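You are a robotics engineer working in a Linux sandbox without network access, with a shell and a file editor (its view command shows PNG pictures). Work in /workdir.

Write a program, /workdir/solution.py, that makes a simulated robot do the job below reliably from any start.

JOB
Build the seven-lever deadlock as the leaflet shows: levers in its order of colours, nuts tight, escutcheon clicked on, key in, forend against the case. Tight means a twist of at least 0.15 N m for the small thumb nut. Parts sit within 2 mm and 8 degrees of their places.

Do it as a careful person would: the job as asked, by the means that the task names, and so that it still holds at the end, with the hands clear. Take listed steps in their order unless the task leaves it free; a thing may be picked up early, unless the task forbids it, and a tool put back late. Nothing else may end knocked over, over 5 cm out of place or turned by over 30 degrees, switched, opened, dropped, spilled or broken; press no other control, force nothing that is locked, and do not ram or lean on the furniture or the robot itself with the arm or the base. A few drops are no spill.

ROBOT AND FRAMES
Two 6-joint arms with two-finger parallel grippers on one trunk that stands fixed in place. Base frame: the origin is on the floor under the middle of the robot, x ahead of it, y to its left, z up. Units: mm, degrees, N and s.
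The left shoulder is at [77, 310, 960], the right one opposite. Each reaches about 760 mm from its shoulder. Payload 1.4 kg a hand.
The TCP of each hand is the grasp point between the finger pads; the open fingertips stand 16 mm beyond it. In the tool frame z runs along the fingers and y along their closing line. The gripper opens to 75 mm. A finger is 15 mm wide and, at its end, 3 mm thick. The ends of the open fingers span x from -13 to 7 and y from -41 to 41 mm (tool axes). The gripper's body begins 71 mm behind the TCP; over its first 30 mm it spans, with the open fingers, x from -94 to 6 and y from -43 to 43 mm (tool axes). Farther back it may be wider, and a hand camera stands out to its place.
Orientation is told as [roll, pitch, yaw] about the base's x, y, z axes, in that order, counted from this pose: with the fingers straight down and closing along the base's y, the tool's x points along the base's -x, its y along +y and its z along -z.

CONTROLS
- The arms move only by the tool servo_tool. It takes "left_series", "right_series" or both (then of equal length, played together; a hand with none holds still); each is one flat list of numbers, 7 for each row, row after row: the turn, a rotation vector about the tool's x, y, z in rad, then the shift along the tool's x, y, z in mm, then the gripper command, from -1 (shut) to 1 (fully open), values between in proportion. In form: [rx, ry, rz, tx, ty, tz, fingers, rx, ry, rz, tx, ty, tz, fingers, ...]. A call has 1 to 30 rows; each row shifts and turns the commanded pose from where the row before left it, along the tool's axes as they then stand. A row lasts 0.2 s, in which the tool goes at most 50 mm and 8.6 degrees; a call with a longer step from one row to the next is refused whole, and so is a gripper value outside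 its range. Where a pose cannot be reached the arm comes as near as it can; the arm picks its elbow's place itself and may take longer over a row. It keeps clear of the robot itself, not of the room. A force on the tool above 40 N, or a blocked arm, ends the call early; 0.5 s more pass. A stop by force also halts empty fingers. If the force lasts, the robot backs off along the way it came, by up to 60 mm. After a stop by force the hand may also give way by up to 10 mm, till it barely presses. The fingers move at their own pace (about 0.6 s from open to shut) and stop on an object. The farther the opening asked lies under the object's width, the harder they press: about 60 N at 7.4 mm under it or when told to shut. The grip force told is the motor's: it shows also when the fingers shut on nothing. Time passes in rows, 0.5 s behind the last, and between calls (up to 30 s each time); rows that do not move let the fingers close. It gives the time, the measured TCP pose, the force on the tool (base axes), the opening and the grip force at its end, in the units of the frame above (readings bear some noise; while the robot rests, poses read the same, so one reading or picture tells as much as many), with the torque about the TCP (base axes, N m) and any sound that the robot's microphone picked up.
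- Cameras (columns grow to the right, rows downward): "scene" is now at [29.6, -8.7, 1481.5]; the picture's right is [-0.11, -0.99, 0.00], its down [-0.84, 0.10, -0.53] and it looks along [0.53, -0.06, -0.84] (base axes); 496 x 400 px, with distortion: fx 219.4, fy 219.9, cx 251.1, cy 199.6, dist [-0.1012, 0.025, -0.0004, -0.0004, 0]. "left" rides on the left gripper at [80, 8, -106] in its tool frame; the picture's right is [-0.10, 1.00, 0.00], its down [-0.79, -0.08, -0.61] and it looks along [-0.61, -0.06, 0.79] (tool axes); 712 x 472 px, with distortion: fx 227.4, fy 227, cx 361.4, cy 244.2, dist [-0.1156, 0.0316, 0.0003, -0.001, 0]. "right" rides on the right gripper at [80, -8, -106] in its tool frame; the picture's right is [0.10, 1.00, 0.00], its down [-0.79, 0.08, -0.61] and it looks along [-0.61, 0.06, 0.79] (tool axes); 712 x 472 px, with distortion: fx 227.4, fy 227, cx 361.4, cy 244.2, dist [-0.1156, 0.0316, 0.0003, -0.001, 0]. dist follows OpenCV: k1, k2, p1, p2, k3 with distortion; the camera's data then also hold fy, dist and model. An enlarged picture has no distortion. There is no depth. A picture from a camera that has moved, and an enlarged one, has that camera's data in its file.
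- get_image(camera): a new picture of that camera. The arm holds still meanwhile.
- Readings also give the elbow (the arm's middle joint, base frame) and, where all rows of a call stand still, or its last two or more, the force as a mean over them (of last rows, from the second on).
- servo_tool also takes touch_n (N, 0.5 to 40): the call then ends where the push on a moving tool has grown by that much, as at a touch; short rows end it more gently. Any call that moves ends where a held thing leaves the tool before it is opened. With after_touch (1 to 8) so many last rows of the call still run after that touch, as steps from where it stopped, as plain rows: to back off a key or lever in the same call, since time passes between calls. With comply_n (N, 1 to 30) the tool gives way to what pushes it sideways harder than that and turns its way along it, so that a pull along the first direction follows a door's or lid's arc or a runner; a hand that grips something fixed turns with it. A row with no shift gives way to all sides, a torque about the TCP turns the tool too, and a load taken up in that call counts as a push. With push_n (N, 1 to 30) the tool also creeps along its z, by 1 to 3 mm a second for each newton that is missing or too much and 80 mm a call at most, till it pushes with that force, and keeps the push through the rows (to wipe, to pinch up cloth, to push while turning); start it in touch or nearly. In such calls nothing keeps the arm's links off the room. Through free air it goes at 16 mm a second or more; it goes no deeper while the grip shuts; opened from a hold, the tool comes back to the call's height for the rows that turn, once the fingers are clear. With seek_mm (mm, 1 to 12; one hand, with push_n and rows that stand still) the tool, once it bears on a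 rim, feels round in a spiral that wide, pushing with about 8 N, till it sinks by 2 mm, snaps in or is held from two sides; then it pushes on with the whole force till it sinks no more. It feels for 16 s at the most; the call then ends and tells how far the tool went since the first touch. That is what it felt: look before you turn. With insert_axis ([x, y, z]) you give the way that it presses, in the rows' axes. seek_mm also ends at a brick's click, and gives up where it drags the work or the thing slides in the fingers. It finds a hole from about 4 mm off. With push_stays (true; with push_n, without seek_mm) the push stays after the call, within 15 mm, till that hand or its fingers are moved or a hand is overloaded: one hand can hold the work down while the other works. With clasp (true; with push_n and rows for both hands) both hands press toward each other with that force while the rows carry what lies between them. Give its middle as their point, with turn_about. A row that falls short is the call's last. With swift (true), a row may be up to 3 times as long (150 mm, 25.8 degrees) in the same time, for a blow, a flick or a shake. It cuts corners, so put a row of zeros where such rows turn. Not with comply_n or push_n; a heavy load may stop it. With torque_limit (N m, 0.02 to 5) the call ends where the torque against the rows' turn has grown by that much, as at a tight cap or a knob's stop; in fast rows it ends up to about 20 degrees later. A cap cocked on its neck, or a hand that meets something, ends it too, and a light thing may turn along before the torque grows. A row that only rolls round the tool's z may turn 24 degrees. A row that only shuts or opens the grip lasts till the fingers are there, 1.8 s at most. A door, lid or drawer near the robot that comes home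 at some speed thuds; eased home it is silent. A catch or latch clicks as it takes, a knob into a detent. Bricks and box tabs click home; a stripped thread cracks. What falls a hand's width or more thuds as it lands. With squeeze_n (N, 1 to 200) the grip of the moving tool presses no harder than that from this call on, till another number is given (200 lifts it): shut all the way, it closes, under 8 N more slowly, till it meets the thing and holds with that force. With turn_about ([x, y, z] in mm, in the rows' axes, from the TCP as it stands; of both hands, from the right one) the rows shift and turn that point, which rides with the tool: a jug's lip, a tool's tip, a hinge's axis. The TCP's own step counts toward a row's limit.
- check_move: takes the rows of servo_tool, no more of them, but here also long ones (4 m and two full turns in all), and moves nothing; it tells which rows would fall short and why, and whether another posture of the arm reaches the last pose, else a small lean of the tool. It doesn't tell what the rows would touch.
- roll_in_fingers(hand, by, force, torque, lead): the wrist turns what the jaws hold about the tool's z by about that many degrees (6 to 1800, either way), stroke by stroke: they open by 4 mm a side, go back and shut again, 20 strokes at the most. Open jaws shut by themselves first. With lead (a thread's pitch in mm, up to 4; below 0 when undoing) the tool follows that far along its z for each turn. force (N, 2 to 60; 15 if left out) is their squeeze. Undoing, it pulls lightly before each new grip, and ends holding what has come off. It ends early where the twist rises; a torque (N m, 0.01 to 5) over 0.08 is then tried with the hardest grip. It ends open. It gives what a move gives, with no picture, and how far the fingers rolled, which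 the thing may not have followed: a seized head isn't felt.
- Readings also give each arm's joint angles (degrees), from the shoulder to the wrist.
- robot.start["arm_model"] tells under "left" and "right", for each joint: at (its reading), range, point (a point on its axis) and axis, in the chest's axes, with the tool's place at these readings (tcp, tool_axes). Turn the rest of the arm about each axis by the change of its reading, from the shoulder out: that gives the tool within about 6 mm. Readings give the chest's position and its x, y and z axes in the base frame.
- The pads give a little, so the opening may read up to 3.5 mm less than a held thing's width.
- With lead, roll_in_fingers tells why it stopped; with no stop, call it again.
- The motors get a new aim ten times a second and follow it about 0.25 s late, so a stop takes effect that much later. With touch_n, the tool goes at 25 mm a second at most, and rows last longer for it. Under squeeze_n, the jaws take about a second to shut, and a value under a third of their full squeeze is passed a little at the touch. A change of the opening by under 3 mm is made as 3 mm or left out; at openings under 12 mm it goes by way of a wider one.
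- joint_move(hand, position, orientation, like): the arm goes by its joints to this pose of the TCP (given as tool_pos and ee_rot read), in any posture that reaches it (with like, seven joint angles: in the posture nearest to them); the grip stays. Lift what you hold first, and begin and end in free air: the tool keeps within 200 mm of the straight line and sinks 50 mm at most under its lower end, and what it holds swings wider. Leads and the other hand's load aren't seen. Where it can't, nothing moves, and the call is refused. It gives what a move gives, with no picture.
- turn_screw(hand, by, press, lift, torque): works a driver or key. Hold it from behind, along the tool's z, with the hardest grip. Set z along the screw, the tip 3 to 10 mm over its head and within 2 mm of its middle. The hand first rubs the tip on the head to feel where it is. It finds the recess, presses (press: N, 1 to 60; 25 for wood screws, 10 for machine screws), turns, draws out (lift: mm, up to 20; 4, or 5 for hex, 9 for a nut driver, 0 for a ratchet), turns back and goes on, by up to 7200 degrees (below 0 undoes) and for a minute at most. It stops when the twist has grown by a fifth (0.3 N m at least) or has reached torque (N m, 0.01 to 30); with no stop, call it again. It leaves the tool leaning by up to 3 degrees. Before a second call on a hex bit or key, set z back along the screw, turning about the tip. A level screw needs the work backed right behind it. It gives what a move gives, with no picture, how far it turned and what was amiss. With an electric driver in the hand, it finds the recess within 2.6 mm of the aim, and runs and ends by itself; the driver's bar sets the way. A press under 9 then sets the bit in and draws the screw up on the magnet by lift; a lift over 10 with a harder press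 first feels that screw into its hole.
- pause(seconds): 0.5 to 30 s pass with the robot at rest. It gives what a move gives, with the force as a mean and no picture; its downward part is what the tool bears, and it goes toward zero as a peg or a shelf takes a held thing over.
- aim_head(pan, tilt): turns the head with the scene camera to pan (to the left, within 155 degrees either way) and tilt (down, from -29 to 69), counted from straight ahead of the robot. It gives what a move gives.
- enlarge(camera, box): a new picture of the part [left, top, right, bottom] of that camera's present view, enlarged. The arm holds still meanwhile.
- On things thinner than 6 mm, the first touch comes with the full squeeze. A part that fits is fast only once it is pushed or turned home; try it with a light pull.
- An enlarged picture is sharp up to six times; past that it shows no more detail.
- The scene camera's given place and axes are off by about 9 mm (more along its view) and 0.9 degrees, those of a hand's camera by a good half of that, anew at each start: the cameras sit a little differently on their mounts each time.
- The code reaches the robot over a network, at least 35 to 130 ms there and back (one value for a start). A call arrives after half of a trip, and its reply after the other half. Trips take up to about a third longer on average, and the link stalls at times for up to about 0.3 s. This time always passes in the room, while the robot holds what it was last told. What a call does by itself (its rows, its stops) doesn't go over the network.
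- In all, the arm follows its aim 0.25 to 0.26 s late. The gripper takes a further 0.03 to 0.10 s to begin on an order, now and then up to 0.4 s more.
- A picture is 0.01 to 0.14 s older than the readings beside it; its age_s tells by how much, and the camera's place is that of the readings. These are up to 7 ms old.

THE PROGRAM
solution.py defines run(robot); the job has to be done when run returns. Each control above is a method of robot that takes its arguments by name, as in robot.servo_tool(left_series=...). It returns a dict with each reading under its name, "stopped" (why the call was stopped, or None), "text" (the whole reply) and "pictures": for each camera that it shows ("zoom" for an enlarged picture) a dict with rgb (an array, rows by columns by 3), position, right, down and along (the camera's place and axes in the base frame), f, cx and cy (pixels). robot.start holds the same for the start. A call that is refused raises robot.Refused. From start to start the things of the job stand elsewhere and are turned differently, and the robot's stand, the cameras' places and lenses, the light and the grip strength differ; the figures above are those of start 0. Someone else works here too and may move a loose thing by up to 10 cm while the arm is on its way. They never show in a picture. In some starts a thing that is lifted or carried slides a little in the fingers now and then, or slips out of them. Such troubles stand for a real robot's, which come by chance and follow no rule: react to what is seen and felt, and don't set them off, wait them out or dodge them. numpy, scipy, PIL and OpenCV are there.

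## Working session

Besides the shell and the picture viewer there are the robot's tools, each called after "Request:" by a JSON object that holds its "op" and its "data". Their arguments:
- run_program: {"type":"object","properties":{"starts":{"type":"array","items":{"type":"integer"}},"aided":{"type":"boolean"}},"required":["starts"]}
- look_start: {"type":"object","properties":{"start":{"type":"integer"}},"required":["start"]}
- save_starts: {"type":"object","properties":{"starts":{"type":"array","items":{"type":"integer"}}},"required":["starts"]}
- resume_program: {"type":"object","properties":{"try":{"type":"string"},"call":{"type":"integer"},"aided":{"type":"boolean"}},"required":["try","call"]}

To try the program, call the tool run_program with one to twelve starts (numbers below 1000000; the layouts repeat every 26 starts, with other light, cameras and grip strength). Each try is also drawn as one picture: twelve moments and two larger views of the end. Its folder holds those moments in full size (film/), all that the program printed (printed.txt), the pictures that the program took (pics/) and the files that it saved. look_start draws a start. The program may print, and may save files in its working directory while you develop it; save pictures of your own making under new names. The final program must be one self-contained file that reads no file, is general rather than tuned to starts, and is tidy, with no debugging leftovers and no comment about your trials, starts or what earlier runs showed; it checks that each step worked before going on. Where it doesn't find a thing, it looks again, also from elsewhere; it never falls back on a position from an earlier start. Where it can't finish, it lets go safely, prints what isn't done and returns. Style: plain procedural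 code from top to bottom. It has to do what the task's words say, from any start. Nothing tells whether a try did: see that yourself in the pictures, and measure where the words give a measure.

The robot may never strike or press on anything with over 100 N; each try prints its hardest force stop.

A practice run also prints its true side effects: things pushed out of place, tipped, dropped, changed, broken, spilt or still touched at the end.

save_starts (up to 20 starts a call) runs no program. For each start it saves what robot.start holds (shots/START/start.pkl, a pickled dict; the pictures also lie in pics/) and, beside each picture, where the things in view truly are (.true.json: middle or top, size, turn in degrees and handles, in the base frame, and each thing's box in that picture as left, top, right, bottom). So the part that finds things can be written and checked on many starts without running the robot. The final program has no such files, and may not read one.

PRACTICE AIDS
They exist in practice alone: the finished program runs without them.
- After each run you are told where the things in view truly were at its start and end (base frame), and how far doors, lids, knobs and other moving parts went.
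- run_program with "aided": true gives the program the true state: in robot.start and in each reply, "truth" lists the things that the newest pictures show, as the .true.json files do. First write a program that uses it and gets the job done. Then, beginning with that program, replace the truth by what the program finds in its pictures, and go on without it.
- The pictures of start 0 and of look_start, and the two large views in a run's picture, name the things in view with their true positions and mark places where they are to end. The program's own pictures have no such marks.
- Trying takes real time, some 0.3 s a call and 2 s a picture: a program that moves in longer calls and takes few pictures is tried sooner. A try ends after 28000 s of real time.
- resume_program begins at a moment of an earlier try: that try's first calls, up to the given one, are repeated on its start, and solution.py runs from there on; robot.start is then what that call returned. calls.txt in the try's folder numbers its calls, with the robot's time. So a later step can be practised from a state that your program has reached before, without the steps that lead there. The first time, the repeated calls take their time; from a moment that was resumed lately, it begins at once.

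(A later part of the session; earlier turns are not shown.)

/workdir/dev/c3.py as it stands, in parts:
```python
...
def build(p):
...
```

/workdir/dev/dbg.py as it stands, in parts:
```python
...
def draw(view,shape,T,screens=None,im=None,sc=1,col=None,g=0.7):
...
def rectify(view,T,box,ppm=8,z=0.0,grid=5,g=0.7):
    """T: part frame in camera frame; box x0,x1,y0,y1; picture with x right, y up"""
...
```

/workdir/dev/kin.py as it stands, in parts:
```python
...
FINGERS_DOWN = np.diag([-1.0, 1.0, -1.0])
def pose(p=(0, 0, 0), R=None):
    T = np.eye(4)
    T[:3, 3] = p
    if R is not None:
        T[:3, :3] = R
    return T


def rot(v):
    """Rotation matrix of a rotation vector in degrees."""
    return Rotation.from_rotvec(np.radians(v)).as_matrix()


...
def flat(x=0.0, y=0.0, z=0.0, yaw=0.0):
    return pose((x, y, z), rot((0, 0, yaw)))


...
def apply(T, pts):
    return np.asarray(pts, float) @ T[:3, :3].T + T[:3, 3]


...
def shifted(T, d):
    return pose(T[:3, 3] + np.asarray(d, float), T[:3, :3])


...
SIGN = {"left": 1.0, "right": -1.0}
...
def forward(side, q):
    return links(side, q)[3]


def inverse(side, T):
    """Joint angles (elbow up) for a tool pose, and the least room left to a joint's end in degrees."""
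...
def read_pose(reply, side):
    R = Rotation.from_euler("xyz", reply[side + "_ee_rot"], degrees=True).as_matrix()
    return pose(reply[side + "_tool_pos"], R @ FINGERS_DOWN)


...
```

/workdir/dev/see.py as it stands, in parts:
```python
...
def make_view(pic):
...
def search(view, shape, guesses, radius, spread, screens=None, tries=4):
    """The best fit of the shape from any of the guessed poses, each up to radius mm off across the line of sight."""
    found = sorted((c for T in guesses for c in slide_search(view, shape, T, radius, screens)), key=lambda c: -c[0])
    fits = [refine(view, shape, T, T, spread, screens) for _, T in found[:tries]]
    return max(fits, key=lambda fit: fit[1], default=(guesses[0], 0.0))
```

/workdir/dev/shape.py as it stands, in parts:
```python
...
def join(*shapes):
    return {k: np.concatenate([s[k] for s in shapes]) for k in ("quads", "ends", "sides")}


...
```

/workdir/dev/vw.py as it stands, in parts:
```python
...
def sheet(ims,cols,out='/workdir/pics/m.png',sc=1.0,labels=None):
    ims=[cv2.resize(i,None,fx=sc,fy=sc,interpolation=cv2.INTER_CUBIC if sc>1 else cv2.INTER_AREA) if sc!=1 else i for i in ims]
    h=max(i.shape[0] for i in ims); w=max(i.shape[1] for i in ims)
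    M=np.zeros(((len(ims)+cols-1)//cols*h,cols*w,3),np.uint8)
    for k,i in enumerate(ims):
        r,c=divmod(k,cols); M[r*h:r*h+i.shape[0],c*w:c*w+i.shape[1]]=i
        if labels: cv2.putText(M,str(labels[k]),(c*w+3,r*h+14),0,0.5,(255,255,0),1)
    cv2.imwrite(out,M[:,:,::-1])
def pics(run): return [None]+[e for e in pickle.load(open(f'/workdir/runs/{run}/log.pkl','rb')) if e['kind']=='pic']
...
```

View /workdir/pics/m.png

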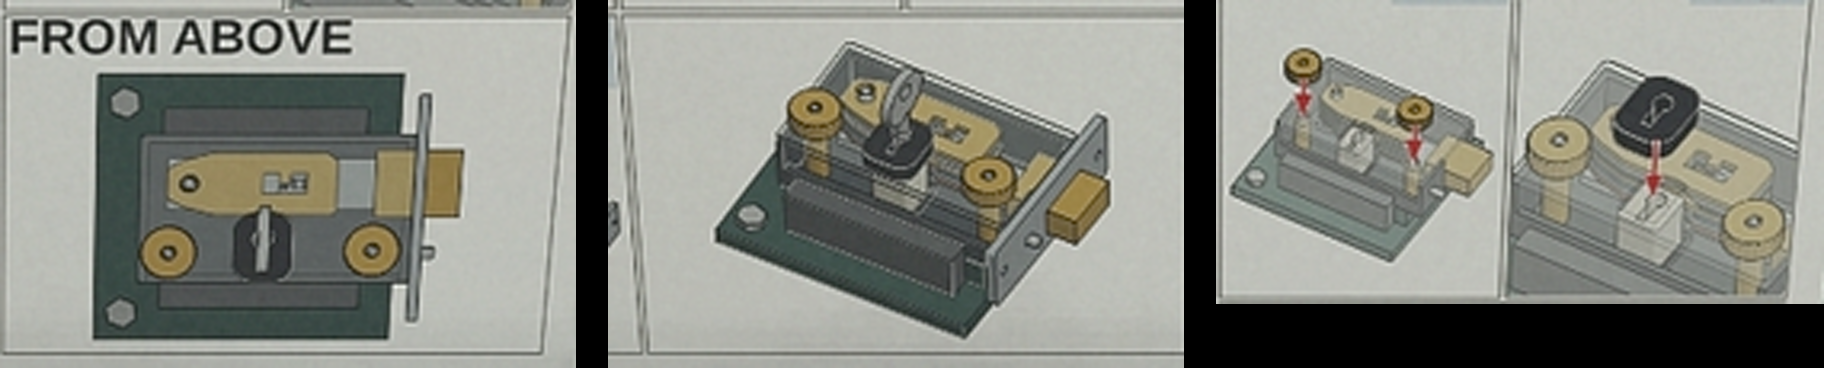

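```bash
cd /workdir && cat > dev/w1.py <<'E'
import sys; sys.path.insert(0,'/workdir/dev')
from dbg import *
import c3,pickle,json,glob
par,Ts=pickle.load(open('/workdir/dev/case3.pkl','rb')); par.update(dd=4.5,dl=9,dtip=2.5,dtap=2); sh=c3.build(par)
out={};ims=[]
for s in range(20):
    p=pickle.load(open(f'/workdir/shots/{s}/start.pkl','rb'))['pictures']['scene']
    K=np.array([[p['f'],0,p['cx']],[0,p['fy'],p['cy']],[0,0,1]]); C=pose(p['position'],np.stack([p['right'],p['down'],p['along']],1))
    P=apply(inv(C),(460,30,770)); f=800; K2=np.array([[f,0,200-f*P[0]/P[2]],[0,f,160-f*P[1]/P[2]],[0,0,1]])
    im=cv2.remap(p['rgb'],*cv2.initUndistortRectifyMap(K,np.array(p['dist']),None,K2,(400,320),cv2.CV_32F),cv2.INTER_CUBIC)
    v=make_view({**p,'rgb':im,'f':f,'cx':K2[0,2],'cy':K2[1,2]})
    T,sc=search(v,sh,[inv(v['pose'])@flat(x,y,740,-90) for x in(410,460,510) for y in(-20,30,80)],45,[.3,.3,2,20,20,3],tries=3); W=v['pose']@T
    things={}
    for f in glob.glob(f'/workdir/shots/{s}/pics/*.true.json'):
        for t in json.load(open(f))['things']: things[(t['name'],*t['centre'])]=t
    out[s]=dict(case=(W[0,3],W[1,3]),things=list(things.values())); print(s,W[:2,3].round(),round(sc,2),len(things),end='; ')
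    ims.append(draw(v,sh,T))
sheet(ims,5,sc=0.8); pickle.dump(out,open('/workdir/dev/layouts.pkl','wb'))
E
python3 dev/w1.py
```

```text
0 [525. -22.] 0.4 16; 1 [393.  55.] 0.29 16; 2 [389.  53.] 0.22 16; 3 [399. -17.] 0.24 16; 4 [435.  12.] 0.4 16; 5 [439. 100.] 0.4 16; 6 [530. -45.] 0.4 16; 7 [381. -16.] 0.27 16; 8 [474.  37.] 0.41 16; 9 [483.  -7.] 0.4 16; 10 [536.  13.] 0.37 16; 11 [386. -60.] 0.25 16; 12 [489.  34.] 0.38 16; 13 [494.  39.] 0.34 16; 14 [490. -55.] 0.37 16; 15 [482.  45.] 0.44 16; 16 [480. -12.] 0.36 16; 17 [474. -66.] 0.4 16; 18 [541. -81.] 0.26 16; 19 [508.  -4.] 0.4 16; 
```

View /workdir/pics/m.png

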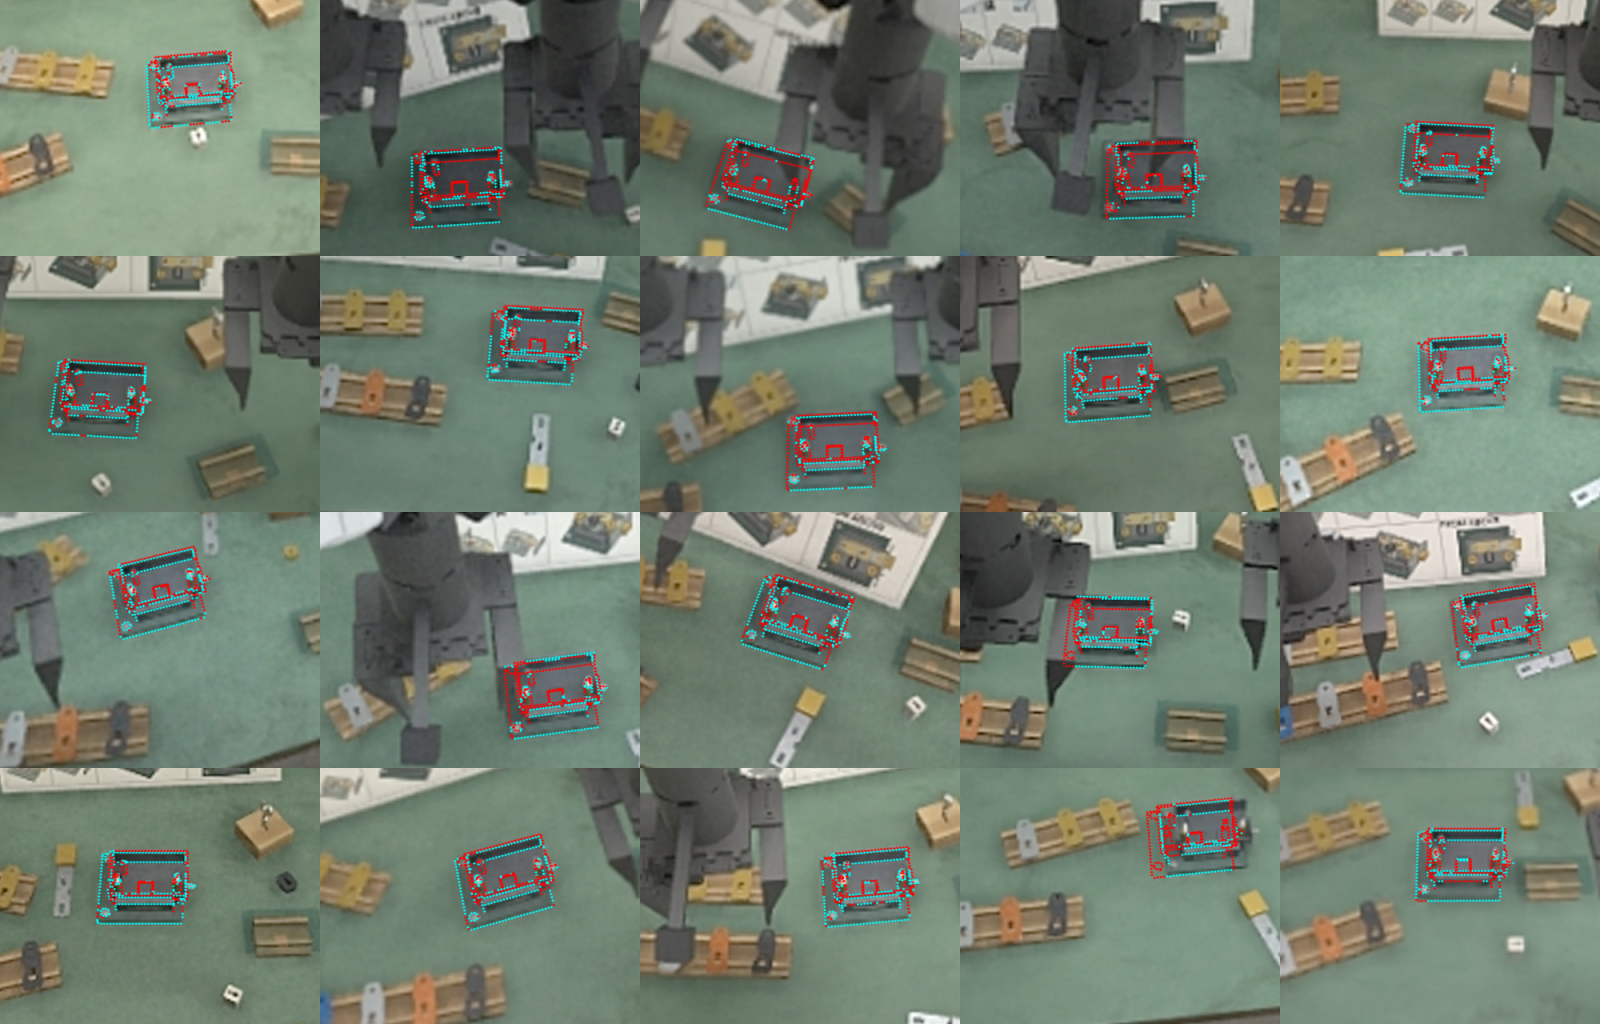

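```bash
cd /workdir && cat > dev/w2.py <<'E'
import sys; sys.path.insert(0,'/workdir/dev')
from kin import *
import pickle
Ly=pickle.load(open('/workdir/dev/layouts.pkl','rb')); Ly[18]['case']=(541,-100)
# name: (goal in case frame, [(closing yaw in part frame, grip point)], lift)
PARTS={'deadlock lever':((-9,10,42),[(0,(0,0,1.5)),(90,(0,0,1.5)),(180,(0,0,1.5)),(270,(0,0,1.5))]),
'deadlock cover':((0,0,48.5),[(0,(0,0,2)),(180,(0,0,2))]),
'deadlock key':((-4.5,-11,26),[(90,(0,0,58)),(270,(0,0,58))]),
'deadlock forend':((52,0,19),[(90,(0,-37,24)),(270,(0,-37,24))]),
'deadlock slide':((13.5,10,25.5),[(a,(40,0,6)) for a in(0,90,180,270)]),
'key guide':((-4.5,-15,25.5),[(a,(0,0,16)) for a in(0,90,180,270)]),
'keyhole escutcheon':((-4.5,-15,48),[(a,(0,0,8)) for a in(0,90,180,270)])}
def G(a,p,lean,tilt):
    R=rot((0,0,a))@rot((tilt,0,0))@FINGERS_DOWN@rot((0,lean,0)); return pose(np.array(p)-R@(0,0,12),R)
def ok(s,T): return min(inverse(s,T)[1],inverse(s,shifted(T,(0,0,35)))[1])>3
if __name__=='__main__':
  for n,L in Ly.items():
    C=flat(*L['case'],740,-90); out=[]
    for name,(goal,gs) in PARTS.items():
        for t in sorted([t for t in L['things'] if t['name']==name],key=lambda t:t['centre']):
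            P=flat(*t['centre'][:2],t['foot_top_z'][0],t['yaw']); D=C@flat(*goal); best=None
            for cost,lean,tilt in sorted((abs(l)+4*abs(k),l,k) for l in range(-45,46,5) for k in(0,-5,5,-10,10,-15,15,-20,20)):
                for a,p in gs:
                    g=G(a,p,lean,tilt)
                    for s in SIGN:
                        if not best and ok(s,D@g) and ok(s,P@g): best=f"{s[0]}{a}:{lean}"+(f'/{tilt}' if tilt else '')
                if best: break
            out.append((name[-5:]+' ' if not name.endswith('lever') else '')+(best or '----'))
    print(n,np.round(L['case']).astype(int),' '.join(out))
E
time python3 dev/w2.py
```

```text
0 [525 -22] l90:-25 l90:-25 l90:-25 l90:-25 l90:-30/5 l90:-30/5 l90:-35/15 cover r0:10 k key r90:-40 orend r90:-35 slide r0:0 guide r90:-15 cheon r180:-20
1 [393  55] l90:0 l90:0 l90:0 l90:0 l90:0 l90:0 l90:0 cover l0:0 k key r90:-15 orend r90:0 slide l0:0 guide l0:0 cheon r90:0
2 [389  53] l90:0 l90:0 l90:0 l90:0 l90:0 l90:0 l90:0 cover l0:0 k key r90:-5 orend r90:0 slide l0:0 guide r180:0 cheon r180:0
3 [399 -17] l90:0 l90:0 l90:0 l90:0 l90:0 l90:0 l90:-5 cover l0:0 k key r90:0 orend r90:0 slide r90:0 guide r90:-20 cheon r90:0
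4 [435  12] l90:0 l90:0 l90:0 l90:0 l90:0 l90:0 l90:0 cover r180:0 k key r90:-15 orend r90:0 slide r0:15 guide r90:0 cheon r90:0
5 [439 100] l90:0 l90:0 l180:0 l180:0 l90:0 l90:0 l90:0 cover l0:0 k key r90:-25 orend r90:-25 slide r90:-10 guide l90:0 cheon r90:-20
6 [530 -45] r180:-25 l90:-30 l90:-30 l90:-30 l90:-30 l90:-30 l90:-30 cover r0:5 k key r90:-35 orend r90:-20 slide r180:-10 guide r0:5 cheon r90:-15
7 [381 -16] l90:0 l90:0 l90:0 l90:0 l90:0 l90:0 l90:0 cover r180:0 k key r90:0 orend r90:-10 slide l90:-5 guide r180:0 cheon r180:0
8 [474  37] l90:-5 l90:-5 l90:-5 l90:-5 l90:-5 l90:-5 l90:-5 cover l0:-15 k key r90:-25 orend r90:-25 slide r90:-10 guide r90:-15 cheon r90:-15
9 [483  -7] l90:-15 l90:-15 l90:-15 l90:-15 l90:-15 l90:-15 l90:-15 cover r180:-10 k key r90:-15 orend r90:0 slide r0:0 guide r180:-5 cheon ----
10 [536  13] l180:10 l180:10 l180:10 l180:10 l90:-25 l90:-25 l90:-35 cover r0:25 k key r90:-30 orend r90:-15 slide r90:-40/-15 guide r90:-25 cheon r90:-25
11 [386 -60] l90:0 l90:0 l90:0 l90:0 l90:0 l90:0 l90:0 cover r180:0 k key r90:0 orend r90:0 slide r90:0 guide r90:0 cheon r90:0
12 [489  34] l180:5 l180:5 l180:5 l180:5 l180:5 l180:5 l180:5 cover r180:-20 k key r90:-20 orend r90:-35 slide r90:-10 guide r180:-20 cheon r180:-20
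13 [494  39] l180:5 l180:5 l180:5 l180:5 l180:5 l180:5 l180:5 cover l0:-10 k key r90:-45 orend r90:-40 slide r90:-15 guide r180:-20 cheon r90:-20
14 [490 -55] l90:-25 l90:-25 r180:-20 r180:-10 l90:-25 l90:-25 l90:-25 cover r180:0 k key r90:-10 orend r90:-5 slide r0:0 guide r180:0 cheon r180:-25
15 [482  45] l90:-5 l90:-5 l90:-5 l90:-5 l90:-5 l90:-5 l90:-5 cover l0:-20 k key r90:-20 orend r90:-40 slide l0:-15 guide l90:0 cheon r180:-20
16 [480 -12] l90:-15 l90:-15 l90:-15 l90:-15 l90:-15 ---- ---- cover r180:-10 k key r90:-30 orend r90:0 slide r180:0 guide ---- cheon r180:-5
17 [474 -66] r0:5 r0:15 l90:-25 l90:-25 l90:-25 l90:-25 l90:-25 cover r0:0 k key r90:-15 orend r90:-20 slide r90:0 guide r180:10 cheon r180:0
18 [ 541 -100] l90:-45 l90:-45 r180:-35 r180:-20 l90:-45 r180:-40 r180:-35 cover r0:0 k key r90:-30 orend r90:-25 slide r0:0 guide r0:0 cheon r90:-35
19 [508  -4] l90:-20 l90:-20 l90:-20 l90:-20 l90:-20 l90:-20 l90:-25 cover r180:-20 k key r90:-35 orend r90:-40 slide r180:-25 guide l90:-15 cheon r180:-15
real	0m1.688s
user	0m1.877s
sys	0m0.012s
```

```bash
cd /workdir && cat > dev/old.py <<'E'
import sys; sys.path.insert(0,'/workdir/dev')
from dbg import *
CAL={'left':([0.32,0.06,-0.3,-1.5,1.81,0.69],[-0.01,-0.37,-0.18,-4.09,-0.63,-0.79]),'right':([-0.14,-0.33,0.46,-2.16,0.61,2.96],[-0.27,-0.52,-0.08,4.25,1.7,5.33])}
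def cview(e):
    v=make_view(e['pic']); s=e['cam']; R=read_pose(e['r'],s); dq,dm=CAL[s]
    v['pose']=forward(s,inverse(s,R)[0]+dq)@inv(R)@v['pose']@pose(dm[3:],rot(dm[:3])); return v
P=pics('006_start4');Q=pics('007_start4')
E
cat > dev/l2.py <<'E'
from old import *
def r(i,W,box,ppm,z=0,F=np.eye(4)):
    v=cview(P[i]); return rectify(v,inv(v['pose'])@flat(*W)@F,box,ppm,z)
S=(294,26,740,102); C=(344,-174,758,-121)
a=[r(18,S,(-60,60,-20,20),7,2.5),r(18,S,(-60,60,-20,20),7,12),r(19,S,(-60,60,-20,20),7,2.5),r(19,S,(-60,60,-20,20),7,12)]
b=[r(24,C,(-60,60,-35,35),7,4),r(25,C,(-60,60,-35,35),7,4)]
c=[r(21,(452,-313,740,174),(-17,17,-17,17),12,22),r(22,(452,-313,740,174),(-17,17,-17,17),12,22),r(30,(373,-308,740,-67),(-17,17,-17,17),12,12),r(31,(373,-308,740,-67),(-17,17,-17,17),12,12)]
top=np.vstack([np.hstack(a[:2]),np.hstack(a[2:]),np.hstack(b)]); bot=np.hstack(c); bot=np.pad(bot,((0,0),(0,top.shape[1]-bot.shape[1]),(0,0)))
sheet([np.vstack([top,bot])],1)
E
cd dev && python3 l2.py
```

```text
(no output)
```

View /workdir/pics/m.png

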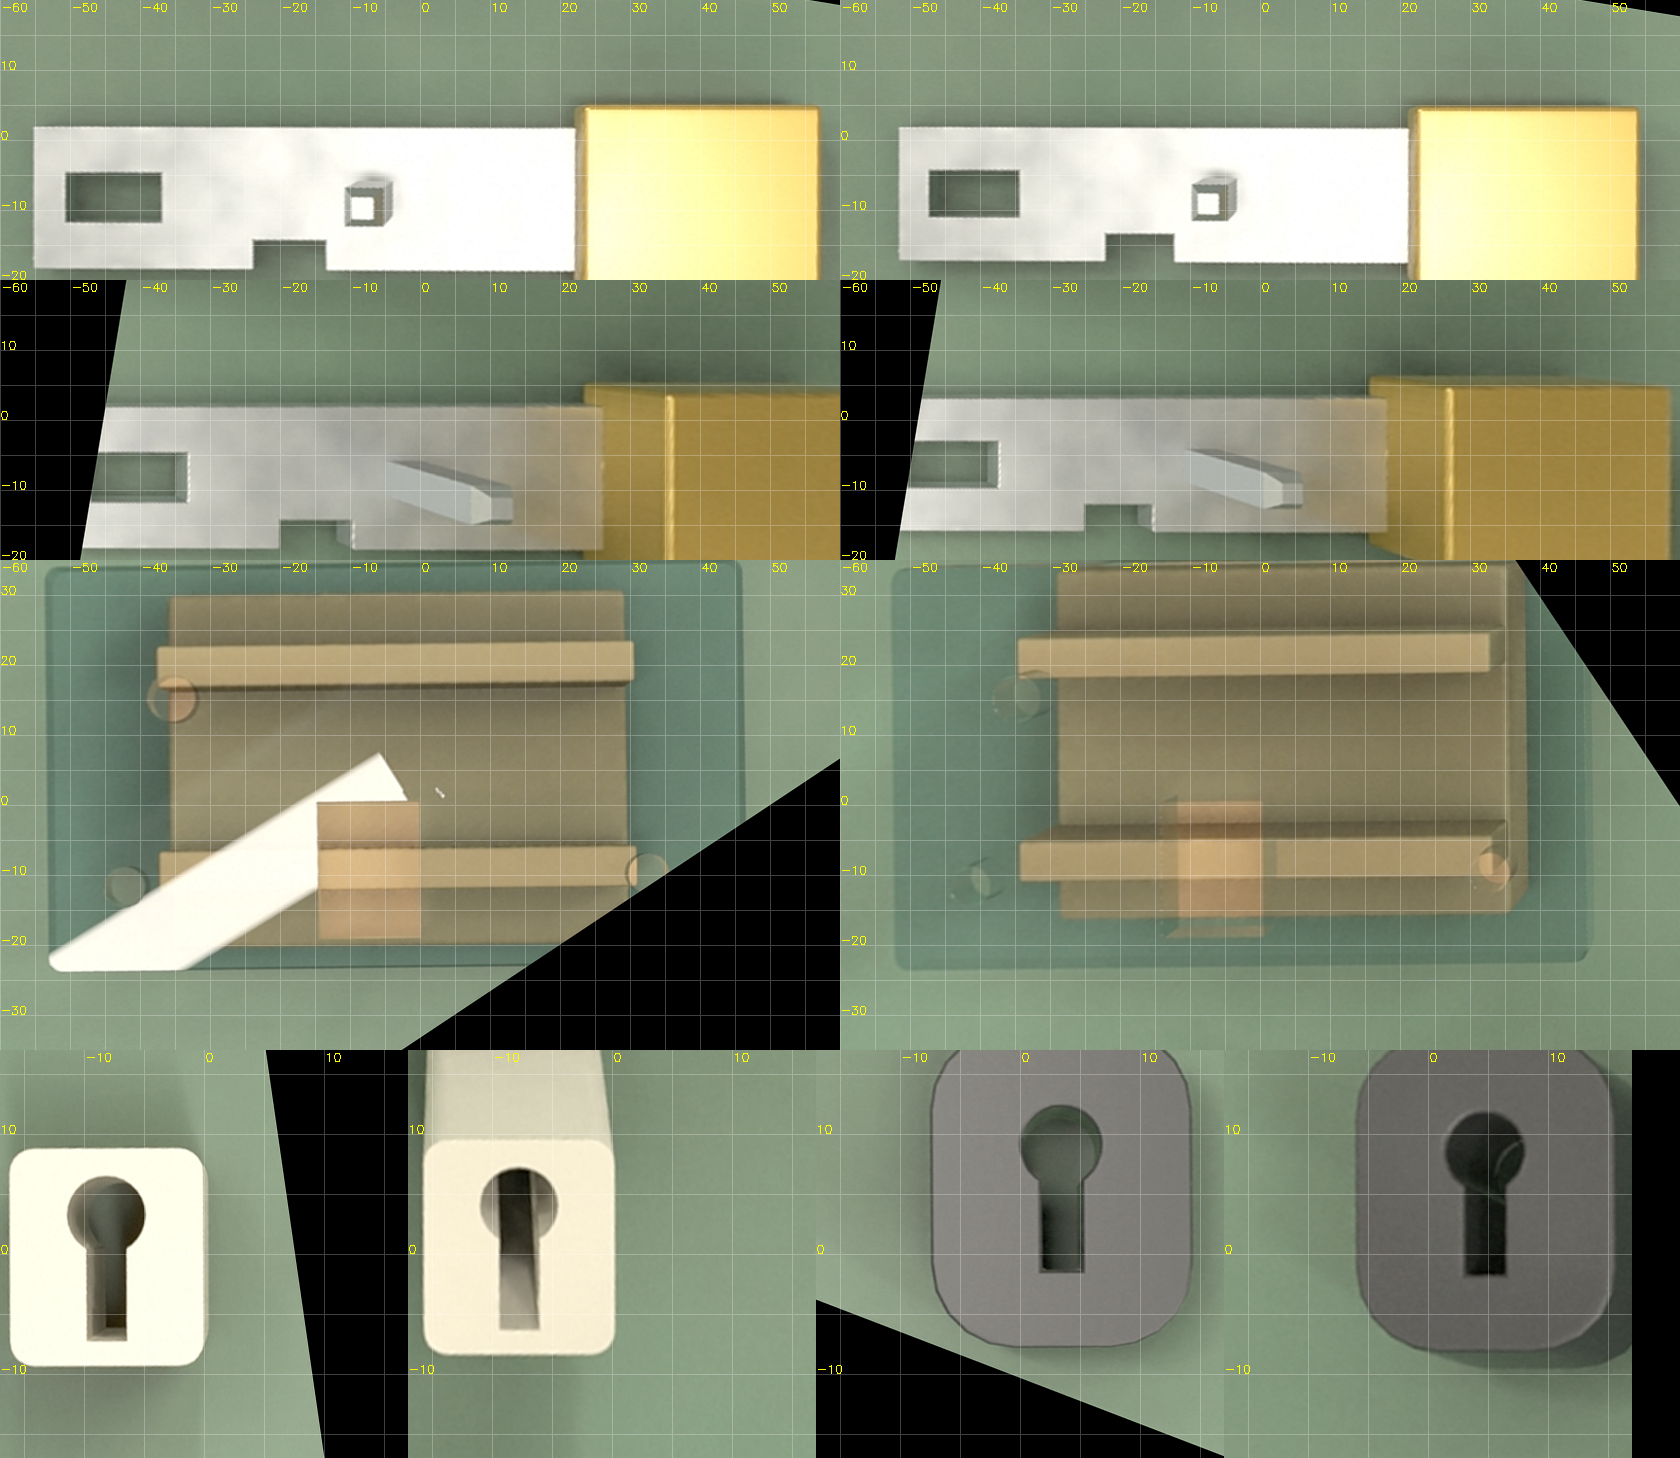

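```bash
cd /workdir; ls; ls dev; cat dev/kin.py; cat dev/shape.py
```

```text
dev
mont.py
pics
runs
shots
show_truth.py
solution.py
start0
__pycache__
c1.py
c2.py
c3.py
case2.pkl
case3.pkl
caseT.pkl
d1.py
d2.py
d3.py
d4.py
d5.py
dbg.py
e1.py
e2.py
f1.py
fing.pkl
k0.py
k1.py
kin.py
l1.py
l2.py
layouts.pkl
old.py
rob0.py
see.py
shape.py
t1.py
t2.py
t3.py
t4.py
vw.py
w1.py
w2.py
import numpy as np
from scipy.spatial.transform import Rotation

# ---------------------------------------------------------------- poses
FINGERS_DOWN = np.diag([-1.0, 1.0, -1.0])


def pose(p=(0, 0, 0), R=None):
    T = np.eye(4)
    T[:3, 3] = p
    if R is not None:
        T[:3, :3] = R
    return T


def rot(v):
    """Rotation matrix of a rotation vector in degrees."""
    return Rotation.from_rotvec(np.radians(v)).as_matrix()


def rotvec(R):
    return np.degrees(Rotation.from_matrix(R).as_rotvec())


def flat(x=0.0, y=0.0, z=0.0, yaw=0.0):
    return pose((x, y, z), rot((0, 0, yaw)))


def inv(T):
    return pose(-T[:3, :3].T @ T[:3, 3], T[:3, :3].T)


def apply(T, pts):
    return np.asarray(pts, float) @ T[:3, :3].T + T[:3, 3]


def yaw_of(T):
    return np.degrees(np.arctan2(T[1, 0], T[0, 0]))


def tilt_of(T):
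    return np.degrees(np.arccos(np.clip(T[2, 2], -1, 1)))


def wrap(a):
    return (a + 180.0) % 360.0 - 180.0


def gap(A, B):
    """Distance in mm and angle in degrees between two poses."""
    return np.linalg.norm(A[:3, 3] - B[:3, 3]), np.linalg.norm(rotvec(A[:3, :3].T @ B[:3, :3]))


def blend(A, B, s):
    return pose(A[:3, 3] + s * (B[:3, 3] - A[:3, 3]), A[:3, :3] @ rot(s * rotvec(A[:3, :3].T @ B[:3, :3])))


def shifted(T, d):
    return pose(T[:3, 3] + np.asarray(d, float), T[:3, :3])


# ---------------------------------------------------------------- arm kinematics
SIGN = {"left": 1.0, "right": -1.0}
Q_LOW = np.array([-148.0, -88, 2, -88, 2, -118])
Q_HIGH = np.array([173.0, 118, 175, 88, 178, 118])
SHOULDER_Z = 960.0
UPPER, FORE, FORE_BEND = 264.0, np.hypot(60, 245), np.degrees(np.arctan2(60, 245))
WRIST, HAND_Z, HAND_X = 74.0, 166.3, 44.0


def links(side, q):
    """Elbow, wrist joint, wrist centre and tool pose for the six joint angles."""
    s = SIGN[side]
    R = rot((0, 0, -s * q[0]))
    p = np.array([60.0, 300 * s, SHOULDER_Z]) + R @ (20, 0, 0)
    elbow = p + R @ rot((0, q[1], 0)) @ (0, 0, UPPER)
    joint = elbow + R @ rot((0, q[1] + q[2], 0)) @ (-60, 0, 245)
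    R = R @ rot((0, q[1] + q[2] + q[3], 0))
    centre = joint + R @ (0, 0, WRIST)
    R = R @ rot((-s * q[4], 0, 0)) @ rot((0, q[5], 0)) @ rot((90 * s, 0, 0))
    return elbow, joint, centre, pose(centre + R @ (HAND_X, 0, HAND_Z), R)


def forward(side, q):
    return links(side, q)[3]


def inverse(side, T):
    """Joint angles (elbow up) for a tool pose, and the least room left to a joint's end in degrees."""
    s = SIGN[side]
    R = T[:3, :3]
    w = T[:3, 3] - R @ (HAND_X, 0, HAND_Z) - (60.0, 300 * s, SHOULDER_Z)
    a = np.arctan2(w[1], w[0])
    c, n = np.cos(a), np.sin(a)
    L = np.array([[c, n, 0], [-n, c, 0], [0, 0, 1]]) @ R
    pitch = np.arctan2(L[0, 2], L[2, 2]) % (2 * np.pi)
    r = np.hypot(w[0], w[1]) - 20 - WRIST * np.sin(pitch)
    h = w[2] - WRIST * np.cos(pitch)
    k = (r * r + h * h - UPPER ** 2 - FORE ** 2) / (2 * UPPER * FORE)
    bend = np.arccos(np.clip(k, -1, 1))
    q1 = np.arctan2(r, h) - np.arctan2(FORE * np.sin(bend), UPPER + FORE * np.cos(bend))
    c, n = np.cos(pitch), np.sin(pitch)
    M = np.array([[c, 0, -n], [0, 1, 0], [n, 0, c]]) @ L
    q4 = np.arctan2(M[2, 2], -s * M[1, 2])
    q5 = np.arctan2(s * M[0, 1], M[0, 0])
    q = np.degrees([-s * a, q1, bend, pitch - q1 - bend, q4, q5]) + (0, 0, FORE_BEND, -FORE_BEND, 0, 0)
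    room = min((q - Q_LOW).min(), (Q_HIGH - q).min(), np.degrees(bend) - 12 if k < 1 else -12 - 100 * (k - 1))
    return q, room


def read_pose(reply, side):
    R = Rotation.from_euler("xyz", reply[side + "_ee_rot"], degrees=True).as_matrix()
    return pose(reply[side + "_tool_pos"], R @ FINGERS_DOWN)


def tool_pose(p, yaw=0.0, lean=0.0):
    """Fingers down, turned by yaw about the vertical, then leaned about their closing line."""
    return pose(p, rot((0, 0, yaw)) @ FINGERS_DOWN @ rot((0, lean, 0)))


def jacobian(side, q):
    """Shift (mm) and turn (rad) of the tool, in base axes, for each radian of each joint."""
    T = forward(side, q)
    steps = [forward(side, q + 0.01 * e) for e in np.eye(6)]
    return np.array([np.r_[S[:3, 3] - T[:3, 3], np.radians(rotvec(S[:3, :3] @ T[:3, :3].T))] for S in steps]).T / np.radians(0.01)
import numpy as np
from kin import *

# ---------------------------------------------------------------- solid shapes
# A shape is a dict: "quads" (its faces, for hiding), "ends" (its edges), "sides" (the two face normals at each edge).


def circle(x, y, d, n=24, turn=0.0):
    a = np.radians(turn) + np.arange(n) * 2 * np.pi / n
    return np.stack([x + d / 2 * np.cos(a), y + d / 2 * np.sin(a)], 1)


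def rect(x0, x1, y0, y1, r=0.0):
    if not r:
        return np.array([(x0, y0), (x1, y0), (x1, y1), (x0, y1)], float)
    mids = ((x0 + r, y0 + r), (x1 - r, y0 + r), (x1 - r, y1 - r), (x0 + r, y1 - r))
    return np.concatenate([circle(x, y, 2 * r, 16, 180 + 90 * k)[:5] for k, (x, y) in enumerate(mids)])


def keyhole(y, d, width, end):
    """Outline of a keyhole: round at y, its slot reaching down to end."""
    a = np.arcsin(width / d)
    t = np.linspace(a, 2 * np.pi - a, 19) - np.pi / 2
    return np.vstack([np.stack([d / 2 * np.cos(t), y + d / 2 * np.sin(t)], 1), [(-width / 2, end), (width / 2, end)]])


def cap(rings, z, up):
    """Cuts a flat face with holes into trapezoids."""
    a = np.concatenate(rings).astype(float)
    b = np.concatenate([np.roll(r, -1, 0) for r in rings])
    xs = np.unique(np.round(a[:, 0], 3))
    quads = []
    for x0, x1 in zip(xs[:-1], xs[1:]):
        k = (a[:, 0] > (x0 + x1) / 2) != (b[:, 0] > (x0 + x1) / 2)
        y = a[k, 1:] + (np.array([x0, x1]) - a[k, :1]) * (b[k, 1:] - a[k, 1:]) / (b[k, :1] - a[k, :1])
        y = y[np.argsort(y.sum(1))]
        for lo, hi in zip(y[0::2], y[1::2]):
            quads.append([(x0, lo[0], z), (x1, lo[1], z), (x1, hi[1] + 1e-4, z), (x0, hi[0] + 1e-4, z)][::up])
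    return np.array(quads).reshape(-1, 4, 3)


def loft(levels, holes=(), foot=True):
    """A solid through the (height, outline) levels, with straight holes; foot: whether its lowest rim shows as an edge."""
    quads, ends, sides = [], [], []
    (z0, lowest), (z1, highest) = levels[0], levels[-1]
    for k, rings in enumerate([levels] + [[(z0, h), (z1, h)] for h in holes]):
        p = np.asarray(rings[0][1], float)
        way = 1 if (np.sum(p[:, 0] * np.roll(p[:, 1], -1) - p[:, 1] * np.roll(p[:, 0], -1)) > 0) == (k == 0) else -1
        rings = [np.c_[np.asarray(r, float)[::way], np.full(len(r), z)] for z, r in rings]
        below = np.tile((0.0, 0.0, -1.0), (len(p), 1))
        for i, a in enumerate(rings):
            n = np.tile((0.0, 0.0, 1.0), (len(p), 1))
            if i + 1 < len(rings):
                b = rings[i + 1]
                n = np.cross(np.roll(b, -1, 0) - a, b - np.roll(a, -1, 0))
                n /= np.linalg.norm(n, axis=1, keepdims=True)
                quads.append(np.stack([a, np.roll(a, -1, 0), np.roll(b, -1, 0), b], 1))
                ends.append(np.stack([a, b], 1))
                sides.append(np.stack([n, np.roll(n, 1, 0)], 1))
            if i or foot:
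                ends.append(np.stack([a, np.roll(a, -1, 0)], 1))
                sides.append(np.stack([n, below], 1))
            below = n
    quads += [cap([lowest, *holes], z0, -1), cap([highest, *holes], z1, 1)]
    return {"quads": np.concatenate(quads), "ends": np.concatenate(ends), "sides": np.concatenate(sides)}


def solid(outline, z0, z1, holes=(), foot=True):
    return loft([(z0, outline), (z1, outline)], holes, foot)


def block(x0, x1, y0, y1, z0, z1, foot=True):
    return solid(rect(x0, x1, y0, y1), z0, z1, foot=foot)


def pin(x, y, d, z0, z1, tip, taper):
    return loft([(z0, circle(x, y, d)), (z1 - taper, circle(x, y, d)), (z1, circle(x, y, tip))])


def cushion(x0, x1, y0, y1, z0, z1, r):
    """A block with rounded edges."""
    steps = ((z0, 0), (z1 - r, 0), (z1 - 0.5 * r, 0.134 * r), (z1 - 0.134 * r, 0.5 * r), (z1, 0.95 * r))
    return loft([(z, rect(x0 + e, x1 - e, y0 + e, y1 - e, r - e)) for z, e in steps])


def join(*shapes):
    return {k: np.concatenate([s[k] for s in shapes]) for k in ("quads", "ends", "sides")}


def placed(shape, T):
    return {"quads": apply(T, shape["quads"]), "ends": apply(T, shape["ends"]), "sides": shape["sides"] @ T[:3, :3].T}


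def plain(shape):
    """The shape as something that only hides what is behind it."""
    return {"quads": shape["quads"], "ends": shape["ends"][:0], "sides": shape["sides"][:0]}
```

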